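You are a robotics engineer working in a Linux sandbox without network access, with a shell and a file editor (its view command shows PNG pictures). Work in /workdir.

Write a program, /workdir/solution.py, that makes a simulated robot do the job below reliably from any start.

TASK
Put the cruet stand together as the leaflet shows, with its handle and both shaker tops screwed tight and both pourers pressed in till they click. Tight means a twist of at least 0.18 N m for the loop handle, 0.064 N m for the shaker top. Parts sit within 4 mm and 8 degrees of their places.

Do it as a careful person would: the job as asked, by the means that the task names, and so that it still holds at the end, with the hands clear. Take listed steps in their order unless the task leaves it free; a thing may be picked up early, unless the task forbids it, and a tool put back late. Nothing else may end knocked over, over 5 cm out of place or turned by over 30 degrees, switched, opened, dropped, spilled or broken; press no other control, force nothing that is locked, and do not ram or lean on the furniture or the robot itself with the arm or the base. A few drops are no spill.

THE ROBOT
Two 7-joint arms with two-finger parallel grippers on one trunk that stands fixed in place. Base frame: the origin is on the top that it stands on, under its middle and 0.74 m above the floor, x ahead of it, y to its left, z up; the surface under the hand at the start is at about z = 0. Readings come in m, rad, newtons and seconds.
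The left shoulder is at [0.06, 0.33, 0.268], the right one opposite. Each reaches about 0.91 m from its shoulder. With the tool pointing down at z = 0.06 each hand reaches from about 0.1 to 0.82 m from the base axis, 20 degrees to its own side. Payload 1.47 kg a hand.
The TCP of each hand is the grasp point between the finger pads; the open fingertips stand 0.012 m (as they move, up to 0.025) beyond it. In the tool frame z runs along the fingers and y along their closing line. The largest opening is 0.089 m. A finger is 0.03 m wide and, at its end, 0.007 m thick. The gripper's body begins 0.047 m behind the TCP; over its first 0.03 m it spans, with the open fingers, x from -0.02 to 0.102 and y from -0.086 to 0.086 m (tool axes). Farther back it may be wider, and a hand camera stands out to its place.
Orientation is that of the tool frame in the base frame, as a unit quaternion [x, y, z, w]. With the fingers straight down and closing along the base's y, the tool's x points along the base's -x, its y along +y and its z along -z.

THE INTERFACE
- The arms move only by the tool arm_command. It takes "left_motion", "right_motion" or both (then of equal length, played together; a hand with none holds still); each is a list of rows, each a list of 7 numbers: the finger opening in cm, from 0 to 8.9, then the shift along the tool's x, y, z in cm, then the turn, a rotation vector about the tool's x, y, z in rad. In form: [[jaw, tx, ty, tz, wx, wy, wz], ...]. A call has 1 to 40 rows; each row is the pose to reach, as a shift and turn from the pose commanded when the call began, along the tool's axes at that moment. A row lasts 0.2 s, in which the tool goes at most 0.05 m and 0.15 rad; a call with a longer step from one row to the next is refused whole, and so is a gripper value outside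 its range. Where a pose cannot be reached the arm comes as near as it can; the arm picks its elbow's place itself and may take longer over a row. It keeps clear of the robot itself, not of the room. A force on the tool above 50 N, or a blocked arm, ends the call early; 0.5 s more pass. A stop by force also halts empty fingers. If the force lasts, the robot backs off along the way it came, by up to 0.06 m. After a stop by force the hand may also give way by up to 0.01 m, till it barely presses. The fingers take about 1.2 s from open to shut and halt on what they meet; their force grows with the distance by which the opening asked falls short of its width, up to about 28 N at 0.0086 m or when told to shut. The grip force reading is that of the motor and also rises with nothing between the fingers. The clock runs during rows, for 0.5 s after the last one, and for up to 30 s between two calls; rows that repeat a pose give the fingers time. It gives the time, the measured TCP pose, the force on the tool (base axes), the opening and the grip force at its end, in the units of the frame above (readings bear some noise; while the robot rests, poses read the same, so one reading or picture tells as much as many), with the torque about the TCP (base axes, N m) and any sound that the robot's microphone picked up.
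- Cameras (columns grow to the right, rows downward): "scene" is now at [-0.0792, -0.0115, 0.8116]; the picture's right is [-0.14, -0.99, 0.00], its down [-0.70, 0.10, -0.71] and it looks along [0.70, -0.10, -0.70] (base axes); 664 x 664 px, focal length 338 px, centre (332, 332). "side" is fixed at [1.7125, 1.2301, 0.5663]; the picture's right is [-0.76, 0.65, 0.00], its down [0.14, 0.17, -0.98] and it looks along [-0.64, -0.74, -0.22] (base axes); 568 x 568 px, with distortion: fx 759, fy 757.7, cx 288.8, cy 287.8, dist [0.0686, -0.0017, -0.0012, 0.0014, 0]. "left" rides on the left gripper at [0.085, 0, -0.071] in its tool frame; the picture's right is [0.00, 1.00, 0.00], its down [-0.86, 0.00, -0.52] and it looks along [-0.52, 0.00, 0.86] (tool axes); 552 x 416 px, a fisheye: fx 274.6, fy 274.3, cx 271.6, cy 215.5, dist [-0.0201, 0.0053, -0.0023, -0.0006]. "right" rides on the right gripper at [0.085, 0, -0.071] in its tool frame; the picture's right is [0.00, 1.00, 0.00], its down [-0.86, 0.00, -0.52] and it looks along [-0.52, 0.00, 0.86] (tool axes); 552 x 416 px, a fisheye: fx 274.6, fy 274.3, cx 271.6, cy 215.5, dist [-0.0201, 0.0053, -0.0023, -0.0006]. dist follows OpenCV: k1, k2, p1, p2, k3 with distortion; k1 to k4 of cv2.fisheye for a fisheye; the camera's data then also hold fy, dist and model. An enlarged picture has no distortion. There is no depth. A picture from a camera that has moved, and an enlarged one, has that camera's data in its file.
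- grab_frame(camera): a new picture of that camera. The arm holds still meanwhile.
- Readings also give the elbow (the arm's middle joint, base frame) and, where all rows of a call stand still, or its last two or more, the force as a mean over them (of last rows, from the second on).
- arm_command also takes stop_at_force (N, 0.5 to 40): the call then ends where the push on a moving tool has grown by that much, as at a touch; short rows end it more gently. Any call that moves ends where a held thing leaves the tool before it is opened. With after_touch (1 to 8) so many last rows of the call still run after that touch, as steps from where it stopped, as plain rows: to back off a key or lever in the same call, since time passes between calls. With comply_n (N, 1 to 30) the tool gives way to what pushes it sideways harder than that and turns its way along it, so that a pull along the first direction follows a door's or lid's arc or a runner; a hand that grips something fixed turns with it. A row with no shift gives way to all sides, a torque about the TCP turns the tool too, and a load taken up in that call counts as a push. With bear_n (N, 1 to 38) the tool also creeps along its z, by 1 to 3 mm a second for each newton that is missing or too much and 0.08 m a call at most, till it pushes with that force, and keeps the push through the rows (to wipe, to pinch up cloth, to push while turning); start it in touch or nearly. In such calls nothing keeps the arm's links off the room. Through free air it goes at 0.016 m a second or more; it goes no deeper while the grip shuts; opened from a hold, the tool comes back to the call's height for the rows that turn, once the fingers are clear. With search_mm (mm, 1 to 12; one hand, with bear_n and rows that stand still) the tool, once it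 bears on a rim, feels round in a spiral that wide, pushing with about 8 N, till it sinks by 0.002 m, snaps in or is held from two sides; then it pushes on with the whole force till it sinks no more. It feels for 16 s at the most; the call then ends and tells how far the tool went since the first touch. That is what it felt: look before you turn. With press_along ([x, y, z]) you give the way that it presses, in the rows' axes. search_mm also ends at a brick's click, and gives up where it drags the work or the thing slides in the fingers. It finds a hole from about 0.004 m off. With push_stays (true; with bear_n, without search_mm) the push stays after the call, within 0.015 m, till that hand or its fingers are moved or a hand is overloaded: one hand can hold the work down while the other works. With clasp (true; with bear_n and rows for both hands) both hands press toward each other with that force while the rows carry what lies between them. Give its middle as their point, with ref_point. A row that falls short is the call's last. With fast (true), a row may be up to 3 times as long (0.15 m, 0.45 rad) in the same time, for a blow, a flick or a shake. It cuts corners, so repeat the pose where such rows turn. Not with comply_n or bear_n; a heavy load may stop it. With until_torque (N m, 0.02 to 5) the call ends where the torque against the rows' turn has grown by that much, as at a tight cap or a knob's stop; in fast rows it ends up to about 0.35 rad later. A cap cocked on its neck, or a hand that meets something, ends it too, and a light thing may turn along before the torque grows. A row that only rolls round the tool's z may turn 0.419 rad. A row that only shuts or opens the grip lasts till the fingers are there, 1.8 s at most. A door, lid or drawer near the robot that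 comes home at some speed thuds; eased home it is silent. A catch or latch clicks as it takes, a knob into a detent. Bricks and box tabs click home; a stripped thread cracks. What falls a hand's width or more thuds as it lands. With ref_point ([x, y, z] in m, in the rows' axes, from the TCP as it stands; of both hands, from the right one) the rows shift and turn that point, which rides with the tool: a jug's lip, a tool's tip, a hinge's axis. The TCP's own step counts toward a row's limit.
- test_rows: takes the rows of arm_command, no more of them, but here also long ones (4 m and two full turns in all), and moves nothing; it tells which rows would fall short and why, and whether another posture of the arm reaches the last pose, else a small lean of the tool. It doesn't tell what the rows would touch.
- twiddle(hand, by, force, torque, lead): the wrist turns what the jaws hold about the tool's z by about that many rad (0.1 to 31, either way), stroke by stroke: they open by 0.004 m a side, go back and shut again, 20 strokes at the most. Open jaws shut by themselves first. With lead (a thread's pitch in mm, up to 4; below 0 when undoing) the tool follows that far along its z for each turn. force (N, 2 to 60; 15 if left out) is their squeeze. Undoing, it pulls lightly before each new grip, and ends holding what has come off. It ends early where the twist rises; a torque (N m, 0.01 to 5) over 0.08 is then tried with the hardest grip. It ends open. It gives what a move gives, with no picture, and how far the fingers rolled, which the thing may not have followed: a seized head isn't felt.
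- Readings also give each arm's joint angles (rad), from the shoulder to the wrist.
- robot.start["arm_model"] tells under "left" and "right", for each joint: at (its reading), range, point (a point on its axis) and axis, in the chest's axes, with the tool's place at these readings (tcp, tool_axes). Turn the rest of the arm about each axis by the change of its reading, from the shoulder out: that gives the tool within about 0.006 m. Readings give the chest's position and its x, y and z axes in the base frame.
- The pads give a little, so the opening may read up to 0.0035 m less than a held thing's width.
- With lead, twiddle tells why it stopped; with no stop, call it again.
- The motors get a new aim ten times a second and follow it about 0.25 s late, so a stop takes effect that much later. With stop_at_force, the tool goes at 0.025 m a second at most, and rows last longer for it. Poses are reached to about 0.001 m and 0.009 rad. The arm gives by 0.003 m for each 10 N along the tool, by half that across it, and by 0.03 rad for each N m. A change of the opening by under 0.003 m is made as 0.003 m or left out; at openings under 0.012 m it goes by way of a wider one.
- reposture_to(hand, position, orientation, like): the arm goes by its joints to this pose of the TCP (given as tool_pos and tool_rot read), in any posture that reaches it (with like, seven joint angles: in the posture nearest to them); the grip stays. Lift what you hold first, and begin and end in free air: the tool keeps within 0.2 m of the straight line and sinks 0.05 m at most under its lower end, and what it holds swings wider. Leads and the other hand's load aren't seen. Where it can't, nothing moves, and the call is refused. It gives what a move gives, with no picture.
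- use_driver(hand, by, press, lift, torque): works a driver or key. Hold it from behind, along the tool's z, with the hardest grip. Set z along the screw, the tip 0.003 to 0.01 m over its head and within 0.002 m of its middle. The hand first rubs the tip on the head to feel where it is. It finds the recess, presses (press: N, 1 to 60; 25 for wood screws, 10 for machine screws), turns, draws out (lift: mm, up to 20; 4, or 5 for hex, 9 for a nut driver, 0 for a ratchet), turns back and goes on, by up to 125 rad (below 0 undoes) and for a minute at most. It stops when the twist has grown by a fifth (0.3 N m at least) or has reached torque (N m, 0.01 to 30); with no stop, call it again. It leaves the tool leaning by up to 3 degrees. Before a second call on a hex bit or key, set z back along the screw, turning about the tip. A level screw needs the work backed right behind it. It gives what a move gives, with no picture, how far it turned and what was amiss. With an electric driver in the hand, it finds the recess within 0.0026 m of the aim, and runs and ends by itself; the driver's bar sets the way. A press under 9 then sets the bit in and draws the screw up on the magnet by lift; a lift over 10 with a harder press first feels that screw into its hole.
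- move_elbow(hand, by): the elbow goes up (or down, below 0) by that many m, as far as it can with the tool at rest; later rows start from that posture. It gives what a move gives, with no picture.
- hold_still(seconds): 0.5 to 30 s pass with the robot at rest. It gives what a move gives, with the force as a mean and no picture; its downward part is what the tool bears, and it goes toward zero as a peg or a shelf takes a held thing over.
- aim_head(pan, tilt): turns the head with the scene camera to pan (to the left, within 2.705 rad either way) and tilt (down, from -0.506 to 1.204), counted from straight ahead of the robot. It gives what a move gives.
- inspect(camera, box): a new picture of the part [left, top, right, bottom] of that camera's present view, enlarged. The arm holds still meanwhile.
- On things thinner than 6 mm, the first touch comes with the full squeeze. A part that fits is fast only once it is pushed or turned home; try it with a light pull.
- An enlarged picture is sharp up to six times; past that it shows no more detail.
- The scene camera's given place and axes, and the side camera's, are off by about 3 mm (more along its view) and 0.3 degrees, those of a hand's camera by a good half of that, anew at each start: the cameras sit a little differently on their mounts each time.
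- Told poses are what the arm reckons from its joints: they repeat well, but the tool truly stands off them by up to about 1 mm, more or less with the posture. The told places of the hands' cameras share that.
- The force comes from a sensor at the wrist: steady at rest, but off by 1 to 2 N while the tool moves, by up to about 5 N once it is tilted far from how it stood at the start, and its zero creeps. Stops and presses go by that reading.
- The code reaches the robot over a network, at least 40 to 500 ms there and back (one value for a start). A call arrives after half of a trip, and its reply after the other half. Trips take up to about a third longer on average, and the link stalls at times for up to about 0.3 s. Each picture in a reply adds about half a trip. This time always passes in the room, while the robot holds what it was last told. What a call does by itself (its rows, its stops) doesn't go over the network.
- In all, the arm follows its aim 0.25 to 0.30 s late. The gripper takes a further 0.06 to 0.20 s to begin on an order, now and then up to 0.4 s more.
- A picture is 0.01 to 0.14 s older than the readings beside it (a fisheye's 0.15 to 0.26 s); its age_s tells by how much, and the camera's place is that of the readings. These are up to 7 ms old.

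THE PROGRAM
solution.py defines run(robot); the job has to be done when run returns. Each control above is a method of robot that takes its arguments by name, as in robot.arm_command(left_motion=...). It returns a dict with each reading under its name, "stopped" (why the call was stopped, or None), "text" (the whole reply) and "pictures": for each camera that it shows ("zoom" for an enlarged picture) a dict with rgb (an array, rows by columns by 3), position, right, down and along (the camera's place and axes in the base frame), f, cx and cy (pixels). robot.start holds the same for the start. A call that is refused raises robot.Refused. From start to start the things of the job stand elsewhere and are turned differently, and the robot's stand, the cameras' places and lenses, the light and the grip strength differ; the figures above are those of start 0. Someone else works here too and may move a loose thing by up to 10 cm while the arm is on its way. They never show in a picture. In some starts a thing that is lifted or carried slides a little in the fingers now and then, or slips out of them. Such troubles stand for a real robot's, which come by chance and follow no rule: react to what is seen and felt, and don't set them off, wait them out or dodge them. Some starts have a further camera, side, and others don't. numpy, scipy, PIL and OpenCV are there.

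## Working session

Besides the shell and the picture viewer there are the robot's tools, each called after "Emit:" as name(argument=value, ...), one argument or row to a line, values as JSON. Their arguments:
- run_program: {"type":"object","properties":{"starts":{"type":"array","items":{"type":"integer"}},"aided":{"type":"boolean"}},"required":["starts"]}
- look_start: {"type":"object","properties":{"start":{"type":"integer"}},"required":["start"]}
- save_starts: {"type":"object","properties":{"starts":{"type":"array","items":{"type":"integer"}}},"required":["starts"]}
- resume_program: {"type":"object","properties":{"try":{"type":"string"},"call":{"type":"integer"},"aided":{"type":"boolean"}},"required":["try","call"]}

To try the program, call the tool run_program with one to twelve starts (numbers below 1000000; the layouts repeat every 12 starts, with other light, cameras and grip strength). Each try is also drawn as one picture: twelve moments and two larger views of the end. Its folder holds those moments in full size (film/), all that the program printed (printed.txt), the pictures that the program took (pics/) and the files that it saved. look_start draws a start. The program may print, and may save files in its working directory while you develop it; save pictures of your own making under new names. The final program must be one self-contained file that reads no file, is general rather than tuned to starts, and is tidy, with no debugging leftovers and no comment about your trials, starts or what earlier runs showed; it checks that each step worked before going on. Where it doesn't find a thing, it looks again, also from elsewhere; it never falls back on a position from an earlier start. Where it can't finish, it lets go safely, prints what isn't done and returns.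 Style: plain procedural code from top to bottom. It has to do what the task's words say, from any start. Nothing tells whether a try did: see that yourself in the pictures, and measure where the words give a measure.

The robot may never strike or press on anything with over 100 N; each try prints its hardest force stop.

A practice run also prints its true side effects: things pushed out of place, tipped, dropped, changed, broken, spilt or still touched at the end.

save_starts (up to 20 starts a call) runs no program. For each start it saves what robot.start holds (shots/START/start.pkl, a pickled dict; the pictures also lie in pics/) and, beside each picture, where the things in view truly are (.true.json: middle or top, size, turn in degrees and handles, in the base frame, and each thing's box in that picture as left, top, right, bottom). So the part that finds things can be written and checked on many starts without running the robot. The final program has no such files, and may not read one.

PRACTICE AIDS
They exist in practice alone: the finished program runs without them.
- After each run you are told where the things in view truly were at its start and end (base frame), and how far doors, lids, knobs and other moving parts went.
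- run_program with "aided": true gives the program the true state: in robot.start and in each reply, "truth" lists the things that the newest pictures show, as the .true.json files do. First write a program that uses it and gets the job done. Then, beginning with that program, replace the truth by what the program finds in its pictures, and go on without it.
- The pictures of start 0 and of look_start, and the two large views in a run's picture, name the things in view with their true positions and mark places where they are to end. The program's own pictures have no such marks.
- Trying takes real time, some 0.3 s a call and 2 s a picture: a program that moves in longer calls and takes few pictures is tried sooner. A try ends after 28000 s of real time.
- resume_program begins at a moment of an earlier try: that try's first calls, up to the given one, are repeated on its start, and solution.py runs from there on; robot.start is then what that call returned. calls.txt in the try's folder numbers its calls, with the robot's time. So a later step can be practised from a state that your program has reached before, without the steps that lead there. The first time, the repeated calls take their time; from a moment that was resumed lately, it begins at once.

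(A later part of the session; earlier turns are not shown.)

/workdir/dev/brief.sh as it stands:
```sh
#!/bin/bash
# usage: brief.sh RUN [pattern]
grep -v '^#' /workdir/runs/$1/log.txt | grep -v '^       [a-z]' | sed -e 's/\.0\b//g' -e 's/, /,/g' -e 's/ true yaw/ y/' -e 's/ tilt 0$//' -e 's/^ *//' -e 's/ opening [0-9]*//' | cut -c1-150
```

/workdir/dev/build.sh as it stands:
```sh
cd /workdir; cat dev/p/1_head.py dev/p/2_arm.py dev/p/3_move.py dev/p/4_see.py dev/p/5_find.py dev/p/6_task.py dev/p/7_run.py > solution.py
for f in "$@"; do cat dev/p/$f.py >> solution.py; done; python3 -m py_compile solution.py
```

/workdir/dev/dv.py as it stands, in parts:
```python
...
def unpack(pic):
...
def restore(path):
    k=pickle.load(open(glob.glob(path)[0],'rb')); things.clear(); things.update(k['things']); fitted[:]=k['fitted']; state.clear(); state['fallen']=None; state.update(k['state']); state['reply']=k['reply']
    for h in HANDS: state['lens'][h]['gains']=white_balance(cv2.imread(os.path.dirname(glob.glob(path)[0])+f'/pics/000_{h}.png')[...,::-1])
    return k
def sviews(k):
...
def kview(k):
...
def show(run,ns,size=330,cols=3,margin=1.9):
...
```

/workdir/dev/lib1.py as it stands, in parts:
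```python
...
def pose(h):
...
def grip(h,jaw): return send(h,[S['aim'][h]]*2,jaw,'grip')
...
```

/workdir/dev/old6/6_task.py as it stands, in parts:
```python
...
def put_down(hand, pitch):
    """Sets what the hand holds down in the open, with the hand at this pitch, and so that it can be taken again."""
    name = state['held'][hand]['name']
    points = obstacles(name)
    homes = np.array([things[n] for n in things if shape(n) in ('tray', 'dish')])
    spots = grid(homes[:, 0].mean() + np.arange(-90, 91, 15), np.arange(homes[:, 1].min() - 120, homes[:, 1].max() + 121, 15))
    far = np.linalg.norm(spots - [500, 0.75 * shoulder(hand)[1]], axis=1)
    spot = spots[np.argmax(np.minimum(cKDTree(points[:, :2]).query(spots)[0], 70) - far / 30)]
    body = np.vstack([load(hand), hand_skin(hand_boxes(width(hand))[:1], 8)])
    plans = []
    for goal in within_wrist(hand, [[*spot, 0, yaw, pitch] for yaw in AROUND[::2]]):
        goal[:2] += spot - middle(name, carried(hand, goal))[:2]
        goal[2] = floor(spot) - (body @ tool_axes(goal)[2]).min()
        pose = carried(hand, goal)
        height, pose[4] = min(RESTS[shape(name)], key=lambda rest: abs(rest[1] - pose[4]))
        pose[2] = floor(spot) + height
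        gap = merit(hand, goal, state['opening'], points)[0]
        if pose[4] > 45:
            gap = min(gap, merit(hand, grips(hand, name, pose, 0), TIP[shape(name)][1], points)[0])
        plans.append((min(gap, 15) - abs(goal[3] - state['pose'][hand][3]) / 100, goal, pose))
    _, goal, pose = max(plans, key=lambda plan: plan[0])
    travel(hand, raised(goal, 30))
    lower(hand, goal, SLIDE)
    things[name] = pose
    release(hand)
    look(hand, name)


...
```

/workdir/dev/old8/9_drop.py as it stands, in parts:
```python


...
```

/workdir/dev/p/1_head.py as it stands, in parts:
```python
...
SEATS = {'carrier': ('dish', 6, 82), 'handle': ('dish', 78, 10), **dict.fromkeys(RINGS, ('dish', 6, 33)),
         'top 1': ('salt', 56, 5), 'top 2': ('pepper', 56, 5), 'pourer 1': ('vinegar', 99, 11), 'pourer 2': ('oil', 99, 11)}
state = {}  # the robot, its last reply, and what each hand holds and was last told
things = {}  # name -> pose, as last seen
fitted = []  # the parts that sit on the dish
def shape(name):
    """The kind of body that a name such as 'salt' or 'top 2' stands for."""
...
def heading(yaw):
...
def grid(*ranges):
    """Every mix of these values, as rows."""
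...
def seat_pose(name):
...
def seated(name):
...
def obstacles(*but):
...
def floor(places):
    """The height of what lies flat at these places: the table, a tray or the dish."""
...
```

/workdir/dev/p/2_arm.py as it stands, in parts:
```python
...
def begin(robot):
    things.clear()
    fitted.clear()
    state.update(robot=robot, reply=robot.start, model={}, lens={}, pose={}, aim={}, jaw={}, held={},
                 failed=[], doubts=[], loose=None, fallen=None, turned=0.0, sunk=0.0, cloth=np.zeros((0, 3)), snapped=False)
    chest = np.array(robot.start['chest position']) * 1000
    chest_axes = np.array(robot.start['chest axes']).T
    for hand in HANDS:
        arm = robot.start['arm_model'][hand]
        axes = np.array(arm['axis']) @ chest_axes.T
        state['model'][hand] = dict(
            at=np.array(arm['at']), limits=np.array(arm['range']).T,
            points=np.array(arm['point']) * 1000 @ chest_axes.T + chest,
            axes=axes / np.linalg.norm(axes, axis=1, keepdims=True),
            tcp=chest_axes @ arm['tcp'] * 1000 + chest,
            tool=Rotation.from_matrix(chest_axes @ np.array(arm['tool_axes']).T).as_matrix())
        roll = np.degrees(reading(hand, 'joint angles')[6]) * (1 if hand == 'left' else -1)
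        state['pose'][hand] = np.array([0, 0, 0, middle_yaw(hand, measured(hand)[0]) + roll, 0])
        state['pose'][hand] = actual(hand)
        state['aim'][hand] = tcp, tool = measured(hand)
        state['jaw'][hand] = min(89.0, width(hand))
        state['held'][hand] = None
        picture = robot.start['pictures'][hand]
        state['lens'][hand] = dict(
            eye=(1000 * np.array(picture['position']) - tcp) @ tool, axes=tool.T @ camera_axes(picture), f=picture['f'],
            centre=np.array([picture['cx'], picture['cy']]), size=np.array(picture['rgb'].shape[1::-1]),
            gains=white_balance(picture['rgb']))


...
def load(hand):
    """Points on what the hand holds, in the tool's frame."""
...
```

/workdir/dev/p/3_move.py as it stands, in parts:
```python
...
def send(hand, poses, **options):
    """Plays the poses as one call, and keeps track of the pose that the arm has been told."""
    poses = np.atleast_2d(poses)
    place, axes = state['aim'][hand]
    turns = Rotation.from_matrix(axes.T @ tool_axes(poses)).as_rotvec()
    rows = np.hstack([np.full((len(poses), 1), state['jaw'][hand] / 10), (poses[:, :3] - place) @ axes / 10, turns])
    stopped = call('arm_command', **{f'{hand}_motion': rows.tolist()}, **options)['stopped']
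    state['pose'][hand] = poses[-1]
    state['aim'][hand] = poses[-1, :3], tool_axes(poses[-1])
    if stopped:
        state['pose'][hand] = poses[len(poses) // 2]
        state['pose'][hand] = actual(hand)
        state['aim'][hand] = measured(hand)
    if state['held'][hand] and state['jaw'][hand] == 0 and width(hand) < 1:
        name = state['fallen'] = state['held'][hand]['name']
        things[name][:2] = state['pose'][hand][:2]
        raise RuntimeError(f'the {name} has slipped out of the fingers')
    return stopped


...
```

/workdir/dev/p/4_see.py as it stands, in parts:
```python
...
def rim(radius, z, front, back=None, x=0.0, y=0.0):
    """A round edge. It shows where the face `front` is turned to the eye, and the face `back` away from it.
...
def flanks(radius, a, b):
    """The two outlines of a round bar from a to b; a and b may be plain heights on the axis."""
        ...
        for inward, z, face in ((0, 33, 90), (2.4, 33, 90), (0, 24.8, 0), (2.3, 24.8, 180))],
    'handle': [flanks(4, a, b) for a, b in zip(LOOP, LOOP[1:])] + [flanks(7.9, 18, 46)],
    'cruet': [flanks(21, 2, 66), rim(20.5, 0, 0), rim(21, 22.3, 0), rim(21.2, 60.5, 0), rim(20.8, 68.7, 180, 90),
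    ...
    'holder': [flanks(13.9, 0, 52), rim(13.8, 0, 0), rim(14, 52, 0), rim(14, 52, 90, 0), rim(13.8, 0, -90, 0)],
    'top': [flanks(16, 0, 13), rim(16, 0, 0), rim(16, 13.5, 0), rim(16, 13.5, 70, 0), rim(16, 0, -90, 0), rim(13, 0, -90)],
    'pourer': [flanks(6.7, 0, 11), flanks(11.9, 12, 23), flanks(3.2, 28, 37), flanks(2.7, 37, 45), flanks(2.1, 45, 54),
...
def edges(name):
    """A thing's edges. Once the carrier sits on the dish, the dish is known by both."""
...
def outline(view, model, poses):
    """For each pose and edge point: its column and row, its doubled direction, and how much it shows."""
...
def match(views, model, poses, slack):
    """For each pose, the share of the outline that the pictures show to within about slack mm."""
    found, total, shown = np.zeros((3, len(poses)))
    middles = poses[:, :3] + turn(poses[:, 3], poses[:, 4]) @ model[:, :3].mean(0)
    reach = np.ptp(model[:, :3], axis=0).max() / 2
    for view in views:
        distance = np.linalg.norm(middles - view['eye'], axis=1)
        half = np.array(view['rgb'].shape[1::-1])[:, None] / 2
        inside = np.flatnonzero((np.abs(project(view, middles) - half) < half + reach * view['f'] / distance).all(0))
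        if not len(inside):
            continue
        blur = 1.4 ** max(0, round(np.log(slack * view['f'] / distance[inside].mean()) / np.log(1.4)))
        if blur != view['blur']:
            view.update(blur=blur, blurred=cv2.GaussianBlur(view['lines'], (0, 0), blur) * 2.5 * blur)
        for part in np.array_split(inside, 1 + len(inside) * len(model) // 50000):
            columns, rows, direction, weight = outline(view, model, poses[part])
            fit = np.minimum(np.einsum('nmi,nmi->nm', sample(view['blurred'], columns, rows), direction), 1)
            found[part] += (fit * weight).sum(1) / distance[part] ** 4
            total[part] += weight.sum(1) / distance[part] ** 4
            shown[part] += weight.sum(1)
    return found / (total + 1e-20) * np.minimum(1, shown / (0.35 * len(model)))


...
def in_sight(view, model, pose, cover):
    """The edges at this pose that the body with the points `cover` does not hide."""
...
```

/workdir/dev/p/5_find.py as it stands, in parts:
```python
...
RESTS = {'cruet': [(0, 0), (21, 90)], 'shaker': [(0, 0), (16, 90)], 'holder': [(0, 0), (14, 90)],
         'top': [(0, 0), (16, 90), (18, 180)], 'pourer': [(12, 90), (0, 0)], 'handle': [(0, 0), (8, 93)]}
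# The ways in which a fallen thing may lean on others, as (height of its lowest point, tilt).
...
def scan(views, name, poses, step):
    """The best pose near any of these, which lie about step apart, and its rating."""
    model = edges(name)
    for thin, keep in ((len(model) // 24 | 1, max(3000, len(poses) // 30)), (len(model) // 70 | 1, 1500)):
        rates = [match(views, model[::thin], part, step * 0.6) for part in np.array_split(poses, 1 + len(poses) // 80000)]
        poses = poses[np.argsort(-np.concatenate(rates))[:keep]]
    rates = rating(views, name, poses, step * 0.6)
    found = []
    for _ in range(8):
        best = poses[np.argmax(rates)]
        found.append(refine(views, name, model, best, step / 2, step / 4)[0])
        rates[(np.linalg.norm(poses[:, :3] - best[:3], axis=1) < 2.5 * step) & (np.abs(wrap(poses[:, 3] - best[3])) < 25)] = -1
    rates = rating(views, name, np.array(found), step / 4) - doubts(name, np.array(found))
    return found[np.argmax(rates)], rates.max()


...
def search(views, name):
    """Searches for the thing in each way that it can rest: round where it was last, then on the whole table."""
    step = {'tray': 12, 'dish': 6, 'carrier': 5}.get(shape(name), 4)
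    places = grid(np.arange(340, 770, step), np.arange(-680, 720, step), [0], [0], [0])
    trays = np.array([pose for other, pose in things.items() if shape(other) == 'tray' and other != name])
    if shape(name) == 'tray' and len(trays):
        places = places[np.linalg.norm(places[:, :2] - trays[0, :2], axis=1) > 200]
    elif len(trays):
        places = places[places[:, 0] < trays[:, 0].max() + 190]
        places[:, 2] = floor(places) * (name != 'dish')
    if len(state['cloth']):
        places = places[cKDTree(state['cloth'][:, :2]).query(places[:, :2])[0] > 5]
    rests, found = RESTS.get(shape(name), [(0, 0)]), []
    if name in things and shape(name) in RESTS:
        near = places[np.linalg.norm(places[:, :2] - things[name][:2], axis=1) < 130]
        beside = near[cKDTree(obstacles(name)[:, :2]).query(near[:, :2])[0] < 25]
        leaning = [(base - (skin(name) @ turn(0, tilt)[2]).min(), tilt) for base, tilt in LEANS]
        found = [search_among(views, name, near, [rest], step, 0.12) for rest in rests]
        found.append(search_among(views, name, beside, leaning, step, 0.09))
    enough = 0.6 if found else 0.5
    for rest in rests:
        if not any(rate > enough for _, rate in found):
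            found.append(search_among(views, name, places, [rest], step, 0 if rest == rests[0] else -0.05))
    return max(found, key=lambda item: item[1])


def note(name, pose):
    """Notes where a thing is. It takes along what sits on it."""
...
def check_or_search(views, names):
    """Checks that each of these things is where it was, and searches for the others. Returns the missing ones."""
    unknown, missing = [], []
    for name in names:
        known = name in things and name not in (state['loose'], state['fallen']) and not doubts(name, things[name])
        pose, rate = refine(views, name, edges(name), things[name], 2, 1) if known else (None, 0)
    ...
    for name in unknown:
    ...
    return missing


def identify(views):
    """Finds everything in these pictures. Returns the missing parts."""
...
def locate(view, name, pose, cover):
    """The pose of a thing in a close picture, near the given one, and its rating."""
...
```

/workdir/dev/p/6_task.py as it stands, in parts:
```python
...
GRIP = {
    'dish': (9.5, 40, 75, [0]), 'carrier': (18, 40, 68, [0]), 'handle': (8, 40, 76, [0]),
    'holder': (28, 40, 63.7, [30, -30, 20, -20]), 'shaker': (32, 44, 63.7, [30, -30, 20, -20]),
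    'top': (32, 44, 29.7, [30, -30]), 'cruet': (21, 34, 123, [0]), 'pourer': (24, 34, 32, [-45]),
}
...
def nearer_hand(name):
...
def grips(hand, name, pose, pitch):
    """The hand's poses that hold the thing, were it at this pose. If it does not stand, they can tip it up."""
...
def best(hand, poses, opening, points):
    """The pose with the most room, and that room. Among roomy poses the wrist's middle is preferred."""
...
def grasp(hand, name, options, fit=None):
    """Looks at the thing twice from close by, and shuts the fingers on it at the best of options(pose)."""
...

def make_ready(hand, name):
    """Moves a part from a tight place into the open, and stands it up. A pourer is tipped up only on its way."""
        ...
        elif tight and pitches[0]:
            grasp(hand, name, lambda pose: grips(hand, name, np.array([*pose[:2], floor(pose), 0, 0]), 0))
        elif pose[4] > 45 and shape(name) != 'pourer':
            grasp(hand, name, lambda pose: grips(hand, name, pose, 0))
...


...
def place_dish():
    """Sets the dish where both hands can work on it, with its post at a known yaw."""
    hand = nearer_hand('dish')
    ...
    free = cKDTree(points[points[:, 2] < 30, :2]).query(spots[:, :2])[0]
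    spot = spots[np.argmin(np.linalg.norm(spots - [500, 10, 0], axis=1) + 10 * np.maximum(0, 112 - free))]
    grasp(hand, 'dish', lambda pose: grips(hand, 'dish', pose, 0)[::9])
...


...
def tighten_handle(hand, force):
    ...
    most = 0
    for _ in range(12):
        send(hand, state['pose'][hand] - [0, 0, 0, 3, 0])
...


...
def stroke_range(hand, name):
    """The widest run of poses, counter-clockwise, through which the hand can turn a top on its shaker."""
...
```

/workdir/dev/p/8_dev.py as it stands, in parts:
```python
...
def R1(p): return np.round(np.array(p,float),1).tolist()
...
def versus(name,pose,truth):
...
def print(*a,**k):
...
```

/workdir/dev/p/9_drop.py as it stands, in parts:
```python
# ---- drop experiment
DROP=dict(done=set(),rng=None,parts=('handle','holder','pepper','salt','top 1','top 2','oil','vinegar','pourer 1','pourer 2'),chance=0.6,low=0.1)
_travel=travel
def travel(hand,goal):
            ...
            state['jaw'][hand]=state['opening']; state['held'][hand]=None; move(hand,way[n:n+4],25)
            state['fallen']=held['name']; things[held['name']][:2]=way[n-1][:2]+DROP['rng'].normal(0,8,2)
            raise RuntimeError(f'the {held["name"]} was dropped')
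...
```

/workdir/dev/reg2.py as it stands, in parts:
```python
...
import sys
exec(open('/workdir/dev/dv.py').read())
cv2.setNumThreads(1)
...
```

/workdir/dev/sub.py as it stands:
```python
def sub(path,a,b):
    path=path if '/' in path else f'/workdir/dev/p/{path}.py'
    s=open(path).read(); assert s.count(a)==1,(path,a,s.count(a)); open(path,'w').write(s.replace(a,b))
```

View /tmp/m.png

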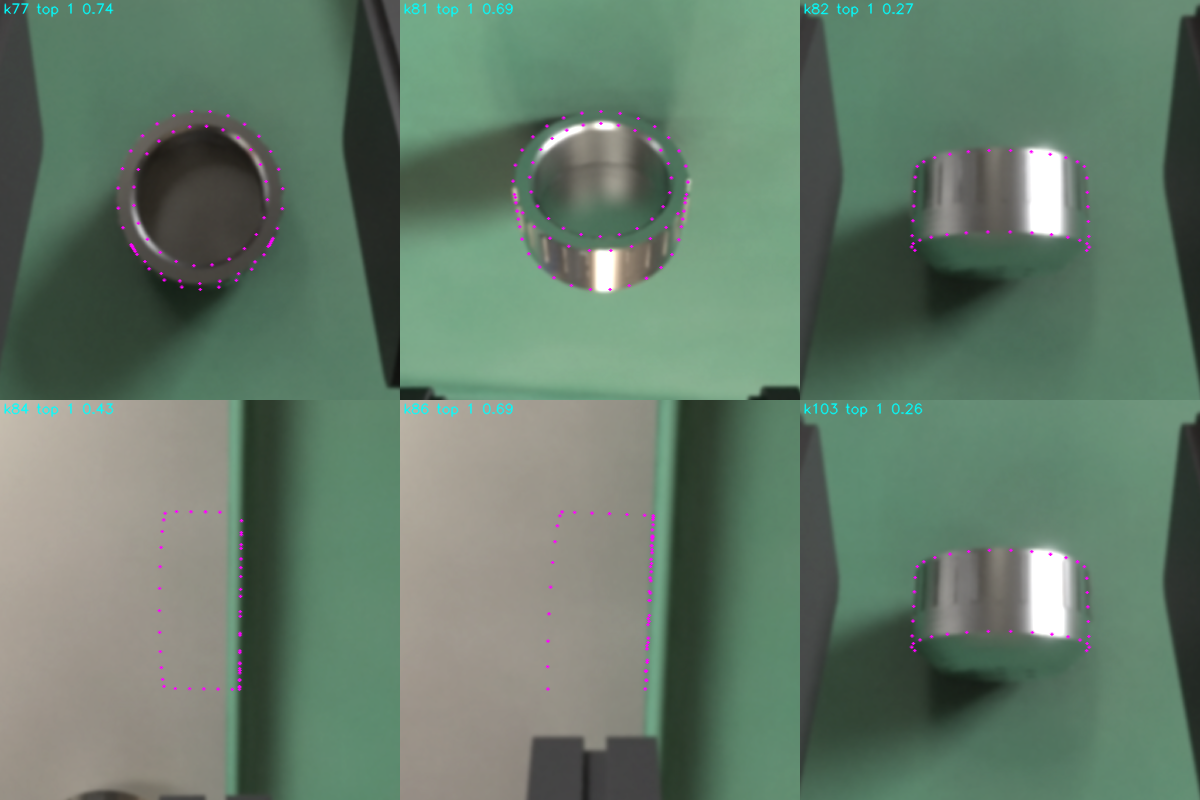

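```bash
cd /workdir && bash dev/brief.sh 046_start67 | awk '/DROP handle/{p=1} p' | head -40 | cut -c1-120; bash dev/brief.sh 046_start61 | grep DROP; cat > /tmp/w.py <<'E'
exec(open('/workdir/dev/dv.py').read())
import re
S={}
for f in sorted(glob.glob('runs/046_start6[45]/k*.pkl')+glob.glob('runs/044_start4[04]/k*.pkl')):
    k=pickle.load(open(f,'rb')); things.clear(); things.update(k['things']); fitted[:]=k['fitted']
    pic=unpack(k['pic']); v=dict(rgb=pic['rgb'],f=pic['f'],cx=pic['cx'],cy=pic['cy'],eye=k['eye'],axes=k['axes']); p,r=k['found']
    m=in_sight(v,edges(k['name']),p,k['cover'].astype(float))
    S.setdefault((shape(k['name']),int(round(p[4]/90))),[]).append((outline(v,m,p[None])[3].sum()/len(m),r))
for n,a in S.items(): print(n,len(a),np.percentile(np.array(a)[:,0],[0,25,50,100]),np.percentile(np.array(a)[:,1],[0,25,50,100]))
L=open('runs/046_start67/log.txt').read(); ks=[int(x) for x in re.findall(r'LOOK k(\d+) handle',L[L.index('DROP handle'):])]; print(ks)
show('046_start67',ks[:6],size=400,cols=3,margin=2.2)
E
python3 /tmp/w.py
```

```text
DROP handle 0.9 [501.2,29.1,105.9,127.3,0.1]
!! Mishap: the handle was dropped.
search handle 0.72
SURVEY s028 missing [] 30 s
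GRASP right [500.9,-51.1,40.7,-87.4,0] gap 0.4
LOOK k029 handle [524.5,-43,8,180.9,93] rate 0.63 moved 1.9 ERR [0.6,-0.7,-2.5] y 91 tilt 95
!! Mishap: there is no room to take the handle.
search handle 0.74
SURVEY s030 missing [] 31 s
GRASP right [491.2,-22.4,46.8,-76.9,0] gap 0.9
LOOK k031 handle [511.4,-20.3,18.4,204.6,105.4] rate 0.55 moved 7 ERR [-6.7,3.5,-2.3] y 91 tilt 95
LOOK k032 handle [516.4,-16.2,11.8,205.1,97.1] rate 0.56 moved 6.4 ERR [-2.8,6.6,-2.2] y 91 tilt 95
!! Mishap: the fingers did not get hold of the handle.
search handle 0.72
SURVEY s033 missing [] 36 s
GRASP right [493.3,-21.4,44.5,-252,0] gap 1.5
LOOK k034 handle [519.3,-22.9,11.8,196.3,97.5] rate 0.64 moved 0.8 ERR [-2.4,6.7,-2.4] y 91 tilt 95
LOOK k035 handle [519.6,-22.3,11.2,196.7,96.8] rate 0.65 moved 0.7 ERR [-2,7,-2.4] y 91 tilt 95
LOOK k036 handle [526.5,-56.8,9.7,184.3,94.9] rate 0.58 moved 17.4 ERR [-0.2,8.7,-2.4] y 75 tilt 95
GRASP right [503.3,-67.5,41.6,-85.7,0] gap 0
LOOK k037 handle [525.5,-63.8,12.2,179.2,97.9] rate 0.51 moved 7.1 ERR [-1,5.8,-2.4] y 75 tilt 95
!! Mishap: there is no room to take the handle.
search socket 3 0.60
search handle 0.87
SURVEY s038 missing [] 31 s
GRASP right [499.7,-83.5,42.3,-104.6,0] gap 0.5
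LOOK k039 handle [520.3,-90,12.4,158.1,98.2] rate 0.65 moved 10.4 ERR [-2.8,-3.2,-2.5] y 75 tilt 95
!! Mishap: there is no room to take the handle.
search handle 0.84
SURVEY s040 missing [] 28 s
GRASP right [498.1,-83.3,42.9,-105,0] gap 1.1
LOOK k041 handle [524.4,-83,8,164.4,93] rate 0.62 moved 2.5 ERR [-0.8,-1.2,-2.5] y 75 tilt 95
LOOK k042 handle [524,-81.2,11.5,166.3,97.1] rate 0.74 moved 1.8 ERR [-1.3,-1,-2.5] y 75 tilt 95
LOOK k043 handle [532.1,-60,8,170.4,93] rate 0.56 moved 5.1 ERR [-3.2,-5.1,-2.5] y 84 tilt 90
GRASP right [510,-47.2,40.7,-99.6,0] gap 4.9
LOOK k044 handle [535.4,-52.4,8,174.6,93] rate 0.51 moved 8.4 ERR [-0.3,-0.8,-2.5] y 84 tilt 90
LOOK k045 handle [533.1,-50.4,8,178.9,93] rate 0.64 moved 3 ERR [-2.8,-2.5,-2.5] y 84 tilt 90
LOOK k046 handle [532.8,-64.7,8,179.8,93] rate 0.48 moved 4.3 ERR [0.9,3.4,-2.5] y 77 tilt 95
GRASP right [520.8,-64.7,27.7,-180.2,0] gap 0
LOOK k047 handle [533.6,-63.2,8,180.9,93] rate 0.49 moved 1.7 ERR [1.6,4,-2.5] y 77 tilt 95
DROP handle 0.54 [516.4,-89.4,35.4,-59.8,0.2]
DROP holder 0.29 [571.5,298,36.2,159.9,0.1]
DROP pepper 0.29 [504.4,-133.9,58.7,170,0]
DROP salt 0.52 [526.3,228.9,36.2,179.9,0]
DROP top 1 0.74 [570.9,216.2,220.3,157.2,0.1]
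('dish', 0) 115 [0.65 0.79 0.86 0.96] [0.36 0.49 0.6  0.85]
('carrier', 0) 18 [0.71 0.73 0.73 0.74] [0.47 0.51 0.58 0.67]
('handle', 0) 20 [0.57 0.59 0.7  0.72] [0.38 0.55 0.59 0.72]
('holder', 0) 20 [0.41 0.42 0.42 0.47] [0.3  0.39 0.49 0.6 ]
('shaker', 0) 44 [0.53 0.58 0.6  0.64] [0.33 0.57 0.66 0.87]
('top', 0) 70 [0.27 0.27 0.29 0.45] [0.16 0.56 0.61 0.88]
('top', 2) 29 [0.43 0.43 0.44 0.45] [0.32 0.39 0.43 0.86]
('cruet', 0) 46 [0.45 0.49 0.5  0.55] [0.52 0.58 0.63 0.75]
('pourer', 1) 41 [0.35 0.35 0.37 0.44] [0.54 0.6  0.65 0.72]
('pourer', 0) 32 [0.34 0.35 0.36 0.43] [0.48 0.55 0.58 0.68]
('top', 1) 11 [0.2  0.2  0.2  0.44] [0.16 0.29 0.3  0.72]
[29, 31, 32, 34, 35, 36, 37, 39, 41, 42, 43, 44, 45, 46, 47, 49, 50, 51, 52, 53, 54, 55, 56, 58, 59, 60, 61, 62, 63, 64]
```

View /tmp/m.png

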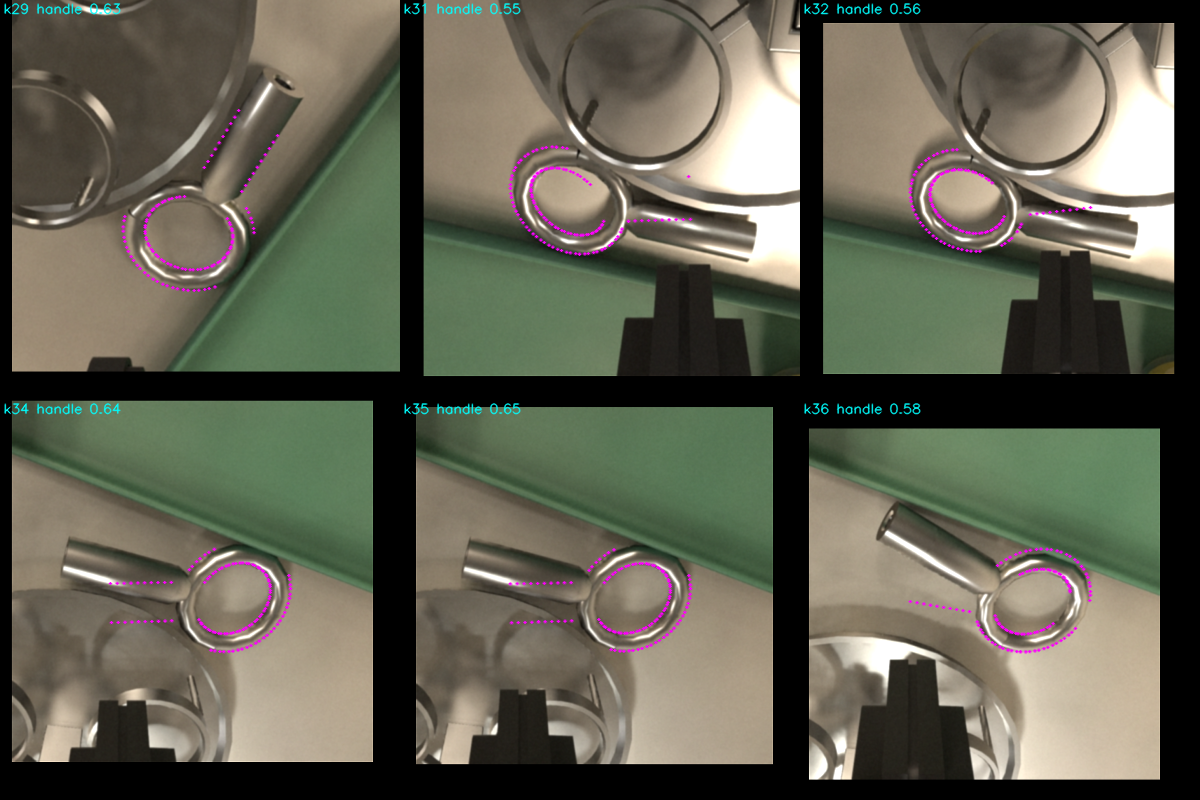

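```bash
cd /workdir && cat > /tmp/f.py <<'E'
exec(open('/workdir/dev/dv.py').read())
import re
run=sys.argv[1]; L=open(f'runs/{run}/log.txt').read()
steps=re.findall(r"STEP (\w+) \((?:'([\w ]+)',)?\) (a\d+)",L)
k=restore(f'runs/{run}/{[s for s in steps if s[0]=="calibrate"][0][2]}.pkl'); points=obstacles('dish')
spots = grid(np.arange(470, 561, 10), np.arange(-200, 201, 10), [0]); free = cKDTree(points[points[:, 2] < 30, :2]).query(spots[:, :2])[0]
for need in (112,142):
    i=np.argmin(np.linalg.norm(spots - [500, 10, 0], axis=1) + 10 * np.maximum(0, need - free)); spot=spots[i]; out=[]
    for fn,name,a in steps:
        if fn not in('fill_ring','fit_top','fit_pourer'): continue
        restore(f'runs/{run}/{a}.pkl'); note('dish',np.array([*spot,190,0])); kept=dict(things); hand=nearer_hand(name); r=[]
        for by in range(0,360,40):
            things.update(kept); note('dish', things['dish'] + [0, 0, 0, by, 0])
            _, opening, _, pitches = GRIP[shape(name)]; pts=obstacles(name,SEATS[name][0])
            g=max(best(hand, grips(hand, name, seat_pose(name), p), opening, pts[pts[:,2]>40])[1] for p in pitches)
            if fn=='fit_top': things[name]=seat_pose(name); g=min(g,len(stroke_range(hand,name))-4)
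            r.append(g)
        out.append(f'{name[:3]}{hand[0]} {sum(np.array(r)>=5)}/{max(r):.0f}')
    print(run,int(run.split('start')[1])%12,spot[:2],round(free[i]),'leaflet',things['leaflet'][:2],*out)
E
for r in runs/044_* runs/040_* runs/046_* runs/039_* runs/038_* runs/037_*; do [ -f $r/log.txt ] && grep -q "STEP fit_pourer ('pourer 2" $r/log.txt && echo $(( ${r##*start} % 12 )) ${r#runs/}; done | sort -s -n -u -k1,1 | tee /tmp/lay.txt | tr '\n' ' '; time (cut -d' ' -f2 /tmp/lay.txt | xargs -P2 -n1 python3 /tmp/f.py)
```

```text
1 044_start37 2 044_start50 3 044_start39 4 044_start40 5 040_start41 6 040_start42 7 040_start43 8 044_start44 9 044_start57 10 044_start46 11 040_start47 044_start50 2 [500. -70.] 113 leaflet [227.5 -66. ] holl 8/19 pepr 7/6 sall 4/6 topl 4/7 topl 4/6 oilr 9/14 vinl 9/13 poul 7/21 poul 8/27
044_start50 2 [ 500. -100.] 143 leaflet [227.5 -66. ] holl 7/21 pepr 8/6 sall 5/6 topl 3/7 topl 3/6 oilr 9/14 vinl 9/13 poul 7/25 poul 8/24
044_start37 1 [490.  70.] 112 leaflet [174.5  -2. ] holl 9/18 pepr 5/6 sall 7/6 topl 6/10 topl 6/9 oilr 9/14 vinl 9/14 poul 8/14 poul 9/20
044_start37 1 [490. 100.] 142 leaflet [174.5  -2. ] holl 9/18 pepr 5/6 sall 8/6 topl 7/10 topl 7/9 oilr 9/13 vinl 9/14 poul 9/17 poul 9/18
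044_start39 3 [500. -70.] 115 leaflet [ 234.  -126.5] holl 8/19 pepr 7/6 sall 4/6 topl 4/7 topl 4/6 oilr 9/14 vinl 9/14 poul 8/22 poul 8/25
044_start39 3 [ 500. -100.] 145 leaflet [ 234.  -126.5] holl 7/22 pepr 8/6 sall 5/6 topl 3/7 topl 3/6 oilr 9/14 vinl 9/14 poul 7/25 poul 8/22
044_start40 4 [500. -80.] 120 leaflet [ 227.  -348.5] holl 7/22 pepr 8/6 sall 4/6 topl 3/7 topl 4/6 oilr 9/14 vinl 9/14 poul 7/21 poul 8/26
044_start40 4 [ 500. -110.] 150 leaflet [ 227.  -348.5] holl 7/19 pepr 8/6 sall 5/6 topl 3/6 topl 3/6 oilr 9/14 vinl 9/12 poul 7/24 poul 8/23
040_start41 5 [500. -80.] 116 leaflet [230.5 -41. ] holl 7/22 pepr 7/6 sall 4/6 topl 3/7 topl 4/6 oilr 9/14 vinl 9/14 poul 8/22 poul 8/25
040_start41 5 [ 500. -110.] 146 leaflet [230.5 -41. ] holl 7/19 pepr 8/6 sall 5/6 topl 3/6 topl 3/6 oilr 9/14 vinl 9/12 poul 7/25 poul 8/22
040_start42 6 [500.  10.] 187 leaflet [166.   4.] holl 9/16 pepr 7/6 sall 8/6 topl 4/9 topl 4/8 oilr 9/14 vinl 9/14 poul 8/21 poul 8/20
040_start42 6 [500.  10.] 187 leaflet [166.   4.] holl 9/16 pepr 7/6 sall 8/6 topl 4/9 topl 4/8 oilr 9/14 vinl 9/14 poul 8/21 poul 8/20
040_start43 7 [500.  50.] 118 leaflet [174.5  -7. ] holl 9/18 pepr 5/6 sall 8/6 topl 5/8 topl 6/9 oilr 9/15 vinl 9/13 poul 8/17 poul 9/22
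040_start43 7 [500.  80.] 147 leaflet [174.5  -7. ] holl 9/18 pepr 5/6 sall 8/6 topl 7/8 topl 7/9 oilr 9/15 vinl 9/13 poul 8/17 poul 9/20
044_start44 8 [500. -70.] 112 leaflet [224.5 -30.5] holl 8/19 pepr 7/6 sall 4/6 topl 4/7 topl 4/6 oilr 9/14 vinl 9/13 poul 7/21 poul 8/26
044_start44 8 [ 500. -100.] 142 leaflet [224.5 -30.5] holl 7/21 pepr 8/6 sall 5/6 topl 3/7 topl 3/6 oilr 9/14 vinl 9/13 poul 7/24 poul 8/24
044_start57 9 [500. -80.] 117 leaflet [234. -38.] holl 7/22 pepr 7/6 sall 4/6 topl 3/7 topl 4/6 oilr 9/14 vinl 9/14 poul 8/22 poul 8/26
044_start57 9 [ 500. -110.] 147 leaflet [234. -38.] holl 7/19 pepr 8/6 sall 5/6 topl 3/6 topl 3/6 oilr 9/14 vinl 9/14 poul 7/25 poul 8/23
044_start46 10 [500. -70.] 112 leaflet [ 225.5 -115.5] holl 7/17 pepr 7/6 sall 4/6 topl 4/7 topl 4/6 oilr 9/14 vinl 9/14 poul 8/22 poul 8/26
044_start46 10 [ 500. -100.] 142 leaflet [ 225.5 -115.5] holl 7/22 pepr 8/6 sall 5/6 topl 3/7 topl 3/6 oilr 9/14 vinl 9/14 poul 7/25 poul 8/24
040_start47 11 [500.  10.] 181 leaflet [167.5  15.5] holl 9/15 pepr 7/6 sall 6/6 topl 4/9 topl 4/8 oilr 9/14 vinl 9/14 poul 6/19 poul 6/19
040_start47 11 [500.  10.] 181 leaflet [167.5  15.5] holl 9/15 pepr 7/6 sall 6/6 topl 4/9 topl 4/8 oilr 9/14 vinl 9/14 poul 6/19 poul 6/19
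real	3m1.765s
user	5m27.961s
sys	0m3.487s
```

```bash
cd /workdir && cat > /tmp/sl.py <<'E'
import glob,re,numpy as np
n=0
for f in sorted(glob.glob('runs/*/log.txt')):
    L=open(f).read().split('\n'); steps=sum('== STEP' in l for l in L); n+=steps
    for i,l in enumerate(L):
        if 'left the tool' in l and not any('DROP' in x for x in L[max(0,i-2):i+1]):
            g=[x for x in L[:i] if 'set_jaws<grasp' in x or 'set_jaws<square' in x]; st=[x for x in L[:i] if '== STEP' in x]
            if not g or not st: continue
            P=lambda s:np.array(eval(re.search(r'\[.*?\]',s).group(0)))
            t=lambda s:float(s.split()[1])
            print(f[5:-8],st[-1][8:32],l.split()[2],'dt',t(l)-t(g[-1]),'dxy',round(np.linalg.norm((P(l)-P(g[-1]))[:2])),'dz',round((P(l)-P(g[-1]))[2]),P(l)[:2].round())
print('steps',n,'=> runs',n/14)
E
python3 /tmp/sl.py
```

```text
032_start0 fit_pourer ('pourer 1',) set_jaws<grasp dt 31.0 dxy 157 dz -86 [430. 260.]
034_start1 fit_pourer ('pourer 2',) travel<put_down dt 3.0 dxy 79 dz 35 [596. 500.]
034_start1 fit_pourer ('pourer 2',) fit_pourer<attempt dt 49.0 dxy 211 dz 134 [498.  22.]
034_start11 fill_ring ('vinegar',) a travel<deliver dt 2.0 dxy 60 dz 32 [380. 198.]
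034_start11 fit_pourer ('pourer 2',) fit_pourer<attempt dt 48.0 dxy 223 dz 130 [533.  41.]
037_start27 fit_pourer ('pourer 1',) fit_pourer<attempt dt 40.0 dxy 282 dz 130 [ 483. -125.]
037_start28 fit_pourer ('pourer 1',) travel<put_down dt 4.0 dxy 111 dz 30 [510. 175.]
037_start28 fit_pourer ('pourer 1',) fit_pourer<attempt dt 39.0 dxy 293 dz 129 [ 481. -115.]
037_start32 place_dish () a001 after travel<place_dish dt 2.0 dxy 82 dz 24 [538. -99.]
037_start34 fill_ring ('pepper',) a0 travel<deliver dt 2.0 dxy 86 dz 55 [ 582. -444.]
038_start30 trial ('pourer 1',) a001 let_go<attempt dt 49.0 dxy 20 dz 12 [460. 501.]
040_start41 fill_ring ('pepper',) a0 travel<deliver dt 2.0 dxy 131 dz 25 [ 518. -424.]
040_start45 fill_ring ('salt',) a041 travel<deliver dt 2.0 dxy 76 dz 34 [598.  29.]
040_start47 fit_pourer ('pourer 1',) fit_pourer<attempt dt 49.0 dxy 252 dz 131 [458.  15.]
044_start36 fit_carrier () a014 afte travel<deliver dt 6.0 dxy 379 dz 107 [499. -84.]
044_start37 fit_pourer ('pourer 2',) fit_pourer<attempt dt 38.0 dxy 203 dz 135 [491.  23.]
044_start40 fit_pourer ('pourer 1',) fit_pourer<attempt dt 47.0 dxy 278 dz 131 [ 484. -123.]
044_start44 fit_carrier () a014 afte travel<deliver dt 3.0 dxy 180 dz 33 [ 494. -230.]
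044_start44 fill_ring ('vinegar',) a travel<deliver dt 2.0 dxy 91 dz 32 [403.  26.]
045_start60 fit_handle () a020 after travel<travel dt 5.0 dxy 463 dz 81 [ 505. -122.]
046_start60 fit_carrier () a014 afte travel<travel dt 2.0 dxy 73 dz 32 [ 490. -388.]
046_start60 fill_ring ('pepper',) a0 travel<travel dt 3.0 dxy 217 dz 31 [ 486. -372.]
steps 605 => runs 43.214285714285715
```

```bash
cd /workdir && rm -rf dev/old9 && cp -r dev/p dev/old9 && python3 - <<'E'
exec(open('/workdir/dev/sub.py').read())
sub('6_task',"np.maximum(0, 112 - free)","np.maximum(0, 138 - free)")
sub('6_task','"""Sets the dish where both hands can work on it, with its post at a known yaw."""','"""Sets the dish where both hands can work on it and get round it, with its post at a known yaw."""')
sub('4_see',"rim(16, 13.5, 70, 0), rim(16, 0, -90, 0), rim(13, 0, -90)]","rim(16, 13.5, 70, 0), rim(16, 0, -70, 0), rim(13, 0, -70, 70)]")
sub('4_see',"shown / (0.35 * len(model))","shown / (0.22 * len(model))")
sub('4_see',"+ [flanks(7.9, 18, 46)]","+ [flanks(7.9, 16, 46)] * 2")
sub('5_find',"'handle': [(0, 0), (8, 93)]","'handle': [(0, 0), (10.5, 93)]")
sub('3_move',"""        name = state['fallen'] = state['held'][hand]['name']
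        things[name][:2] = state['pose'][hand][:2]
""","""        name = state['held'][hand]['name']
        state['fallen'] = {name: state['pose'][hand][:2]}
""")
sub('5_find',"name not in (state['loose'], state['fallen'])","name not in (state['loose'], *state['fallen'])")
sub('5_find',"places[:, :2] - things[name][:2], axis=1) < 130","places[:, :2] - state['fallen'].get(name, things[name][:2]), axis=1) < 130")
sub('6_task',"loose=None, fallen=None","loose=None, fallen={}")
sub('2_arm',"loose=None, fallen=None","loose=None, fallen={}")
sub('9_drop',"state['fallen']=held['name']; things[held['name']][:2]=way[n-1][:2]+DROP['rng'].normal(0,8,2)","state['fallen']={held['name']:way[n-1][:2]+DROP['rng'].normal(0,8,2)}")
sub('7_run',"range(8)","range(12)")
sub('6_task',"""            grasp(hand, name, lambda pose: grips(hand, name, np.array([*pose[:2], floor(pose), 0, 0]), 0))
""","""            grasp(hand, name, lambda pose: from_above(hand, name, pose))
""")
sub('6_task',"def make_ready(",'''def from_above(hand, name, pose):
    """Upright grips on a thing that stands either way up, also with the thing off the middle of the pads."""
    poses = grips(hand, name, np.array([*pose[:2], floor(pose), 0, 0]), 0)
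    return np.array([grip + [*(by * heading(grip[3])), 0, 0] for by in (0, 7, -7) for grip in poses])


def make_ready(''')
s=open('dev/dv.py').read()
s=s.replace("state['fallen']=None; state.update(k['state']);","state.update(k['state']); state['fallen']=state.get('fallen') if isinstance(state.get('fallen'),dict) else {};")
open('dev/dv.py','w').write(s)
E
cat > /tmp/u.py <<'E'
exec(open('/workdir/dev/dv.py').read())
cv2.setNumThreads(1)
run,nm,sn,x,y=sys.argv[1].split(':'); nm=nm.replace('_',' ')
k=restore(f'runs/{run}/s{sn}.pkl'); V,T=sviews(k); state['fallen']={nm:np.array([float(x),float(y)])}; state['doubts']=[]
_s=search_among
def search_among(views,name,places,rests,step,fav):
    t=time.process_time(); p,r=_s(views,name,places,rests,step,fav); print(run,name,len(places),len(rests),p is not None and R1(p),round(r,2),round(time.process_time()-t),p is not None and versus(name,p,T)); return p,r
print(identify(V), nm, versus(nm,things[nm],T))
E
rm -f /tmp/u_0*; printf '%s\n' 046_start60:top_1:083:576:192 046_start62:top_1:061:565:-8 046_start64:top_1:074:582:234 046_start67:handle:030:501:29 046_start67:handle:033:501:29 046_start64:top_1:058:561:-12 | xargs -P2 -I{} sh -c 'python3 /tmp/u.py {} > "/tmp/u_{}.txt" 2>&1'; cat /tmp/u_046*.txt | cut -c5-150
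```

```text
start60 top 1 3313 1 [577.5, 187.0, 4.0, 0.0, 0.0] 0.39 1 ERR [-8.4, 2.4, -16.0] true yaw -170 tilt 90
start60 top 1 3313 1 [575.4, 191.6, 20.0, 280.5, 90.0] 0.47 3 ERR [-0.0, -0.2, 0.0] true yaw -170 tilt 90
start60 top 1 3313 1 [576.8, 186.8, 22.0, 0.0, 180.0] 0.39 1 ERR [-0.2, 3.8, -7.0] true yaw -170 tilt 90
start60 top 1 1280 17 [472.4, 152.0, 31.0, 133.1, 99.0] 0.23 9 ERR [-110.7, -24.5, 9.6] true yaw -170 tilt 90
start60 top 1 32798 1 [577.5, 187.0, 4.0, 0.0, 0.0] 0.27 1 ERR [-8.4, 2.4, -16.0] true yaw -170 tilt 90
start60 top 1 32798 1 [575.4, 191.6, 20.0, 280.5, 90.0] 0.3 8 ERR [-0.0, -0.2, 0.0] true yaw -170 tilt 90
start60 top 1 32798 1 [576.8, 186.8, 22.0, 0.0, 180.0] 0.22 1 ERR [-0.2, 3.8, -7.0] true yaw -170 tilt 90
op 1 ERR [-0.0, -0.2, 0.0] true yaw -170 tilt 90
start62 top 1 3323 1 [561.8, -8.2, 0.0, 0.0, 0.0] 0.44 2 ERR [-2.8, -4.0, -8.2] true yaw -124 tilt 30
start62 top 1 3323 1 [568.0, -5.0, 11.9, 211.9, 63.8] 0.41 3 ERR [-0.9, -1.2, -0.1] true yaw -124 tilt 30
start62 top 1 3323 1 [561.8, -9.5, 18.0, 0.0, 180.0] 0.39 1 ERR [-0.2, -1.5, -7.0] true yaw -124 tilt 30
start62 top 1 2170 17 [561.5, -6.8, 6.9, 259.5, 16.5] 0.5 14 ERR [-3.0, -2.5, -1.3] true yaw -124 tilt 30
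start62 top 1 32178 1 [561.8, -8.2, 0.0, 0.0, 0.0] 0.32 1 ERR [-2.8, -4.0, -8.2] true yaw -124 tilt 30
start62 top 1 32178 1 [568.0, -5.0, 11.9, 211.9, 63.8] 0.24 7 ERR [-0.9, -1.2, -0.1] true yaw -124 tilt 30
start62 top 1 32178 1 [561.8, -9.5, 18.0, 0.0, 180.0] 0.22 1 ERR [-0.2, -1.5, -7.0] true yaw -124 tilt 30
op 1 ERR [-3.0, -2.5, -1.3] true yaw -124 tilt 30
start64 top 1 3323 1 [591.2, 31.5, 0.0, 0.0, 0.0] 0.49 1 ERR [7.0, 0.2, -10.1] true yaw 7 tilt 40
start64 top 1 3323 1 [591.3, 38.0, 15.5, 268.1, 87.0] 0.4 3 ERR [1.0, -3.0, -1.0] true yaw 7 tilt 40
start64 top 1 3323 1 [592.2, 34.0, 18.0, 0.0, 180.0] 0.41 1 ERR [2.2, 2.0, -8.0] true yaw 7 tilt 40
start64 top 1 2157 17 [590.5, 37.8, 11.2, 269.6, 44.2] 0.66 18 ERR [6.3, 6.5, 1.1] true yaw 7 tilt 40
op 1 ERR [6.3, 6.5, 1.1] true yaw 7 tilt 40
start64 top 1 3300 1 [582.5, 239.2, 4.0, 0.0, 0.0] 0.38 1 ERR [-9.4, -3.2, -16.0] true yaw 170 tilt 90
start64 top 1 3300 1 [581.2, 233.6, 20.0, 79.9, 90.0] 0.67 2 ERR [-0.3, -1.5, 0.0] true yaw 170 tilt 90
start64 top 1 3300 1 [582.0, 238.5, 22.0, 0.0, 180.0] 0.38 1 ERR [-1.0, -5.5, -7.0] true yaw 170 tilt 90
start64 top 1 1931 17 [652.2, 305.1, 16.0, 91.5, 90.0] 0.23 10 ERR [69.0, 70.1, -4.0] true yaw 170 tilt 90
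op 1 ERR [-0.3, -1.5, 0.0] true yaw 170 tilt 90
start67 handle 3316 1 [462.8, 4.2, 6.0, 316.1, 0.0] 0.29 1 ERR [-14.1, 95.1, -6.2] true yaw 91 tilt 95
start67 handle 3316 1 [517.4, -26.7, 21.2, 191.6, 105.8] 0.68 1 ERR [-3.8, 7.0, 0.1] true yaw 91 tilt 95
start67 handle 2739 17 [520.9, -47.0, 27.2, 174.8, 104.2] 0.66 14 ERR [-1.4, 0.3, 7.4] true yaw 91 tilt 95
andle ERR [-3.8, 7.0, 0.1] true yaw 91 tilt 95
start67 handle 3316 1 [468.2, 4.2, 6.0, 125.6, 0.0] 0.29 1 ERR [-8.6, 95.1, -6.2] true yaw 91 tilt 95
start67 handle 3316 1 [524.4, -44.3, 10.5, 178.1, 93.0] 0.67 2 ERR [0.5, 0.2, -0.0] true yaw 91 tilt 95
start67 handle 2725 17 [518.5, -43.3, 33.3, 181.1, 111.8] 0.64 20 ERR [-2.1, -1.1, 7.5] true yaw 91 tilt 95
andle ERR [0.5, 0.2, -0.0] true yaw 91 tilt 95
```

```bash
cd /workdir && cat > /tmp/w.py <<'E'
exec(open('/workdir/dev/dv.py').read())
import re
for run in ('046_start64','046_start65','044_start40','044_start44','044_start50','044_start57'):
    L=open(f'runs/{run}/log.txt').read(); out=[]
    for n,nm in re.findall(r'LOOK k(\d+) (salt|pepper|top \d)',L[L.index('STEP fit_top'):L.index("STEP fill_ring ('oil")]):
        k=restore(f'runs/{run}/k{n}.pkl'); v=kview(k); top={'salt':'top 1','pepper':'top 2'}.get(nm,nm)
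        if nm==top:
            pose,r=locate(v,nm,things[nm],k['cover'].astype(float)); out.append(f"{'seated' if seated(nm) else 'free'} {k['found'][1]:.2f}>{r:.2f}")
        elif not seated(top):
            things[top]=seat_pose(top); out.append(f"BARE {locate(v,top,things[top],k['cover'].astype(float))[1]:.2f}")
    print(run,*out[:14])
E
python3 /tmp/w.py; time (printf 'runs/%s/s002.pkl\n' 040_start43 040_start38 044_start44 044_start50 | xargs -P2 -n1 python3 dev/reg2.py)
```

```text
046_start64 free 0.63>0.81 free 0.41>0.81 free 0.61>0.78 free 0.39>0.78 free 0.66>0.73 free 0.63>0.71 free 0.16>0.19 free 0.82>0.82 free 0.44>0.82 free 0.84>0.84 free 0.42>0.84 free 0.16>0.16 free 0.31>0.50 free 0.29>0.46
046_start65 free 0.58>0.75 free 0.43>0.75 free 0.60>0.77 free 0.44>0.77 BARE 0.39 seated 0.85>0.85 seated 0.83>0.83 seated 0.78>0.78 seated 0.83>0.83 free 0.59>0.76 free 0.41>0.76 free 0.56>0.72 free 0.42>0.72 BARE 0.47
044_start40 free 0.62>0.80 free 0.43>0.80 free 0.61>0.78 free 0.43>0.78 BARE 0.41 seated 0.74>0.74 seated 0.73>0.73 seated 0.75>0.75 seated 0.80>0.80 free 0.57>0.73 free 0.38>0.73 free 0.55>0.71 free 0.39>0.71 BARE 0.47
044_start44 free 0.61>0.78 free 0.48>0.78 free 0.61>0.78 free 0.45>0.78 BARE 0.46 seated 0.61>0.61 seated 0.63>0.63 seated 0.65>0.65 seated 0.60>0.60 free 0.48>0.61 free 0.35>0.61 free 0.49>0.63 free 0.34>0.63 BARE 0.45
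044_start50 free 0.60>0.79 free 0.42>0.79 free 0.58>0.77 free 0.41>0.77 BARE 0.45 seated 0.72>0.72 seated 0.71>0.71 seated 0.69>0.69 seated 0.72>0.71 free 0.57>0.76 free 0.40>0.76 free 0.58>0.75 free 0.40>0.75 BARE 0.39
044_start57 free 0.65>0.83 free 0.44>0.83 free 0.65>0.83 free 0.42>0.83 BARE 0.43 seated 0.83>0.83 seated 0.83>0.83 seated 0.63>0.63 seated 0.79>0.79 free 0.55>0.71 free 0.36>0.71 free 0.55>0.70 free 0.35>0.70 BARE 0.47
040_start43 [] dis 90/18 car 88/46 oil 68/31 vin 67/12 pep 74/23 sal 79/27 han 53/33 top1 78/31 top2 64/31 hol 59/24 pou1 70/32 pou2 58/28 []
040_start38 [] dis 83/11 car 82/40 oil 59/6 vin 42/16 pep 74/7 sal 54/25 han 59/20 top1 57/21 top2 53/21 hol 36/27 pou1 46/24 pou2 42/19 []
044_start44 [] dis 79/18 car 75/27 oil 55/20 vin 56/2 pep 67/8 sal 64/22 han 41/27 top1 71/22 top2 58/22 hol 47/26 pou1 52/24 pou2 52/24 []
044_start50 [] dis 81/17 car 84/40 oil 60/19 vin 55/-1 pep 79/7 sal 64/24 han 60/32 top1 61/22 top2 56/21 hol 42/25 pou1 40/23 pou2 40/22 []
real	2m56.189s
user	5m27.180s
sys	0m1.481s
```

```bash
cd /workdir && sed -i "s/chance=0.6,low=0.1/chance=0.5,low=0.3/" dev/p/9_drop.py && bash dev/build.sh 8_dev 9_drop && df -h /workdir | tail -1
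```

```text
/dev/vda        252G   12G   70G  15% /
```

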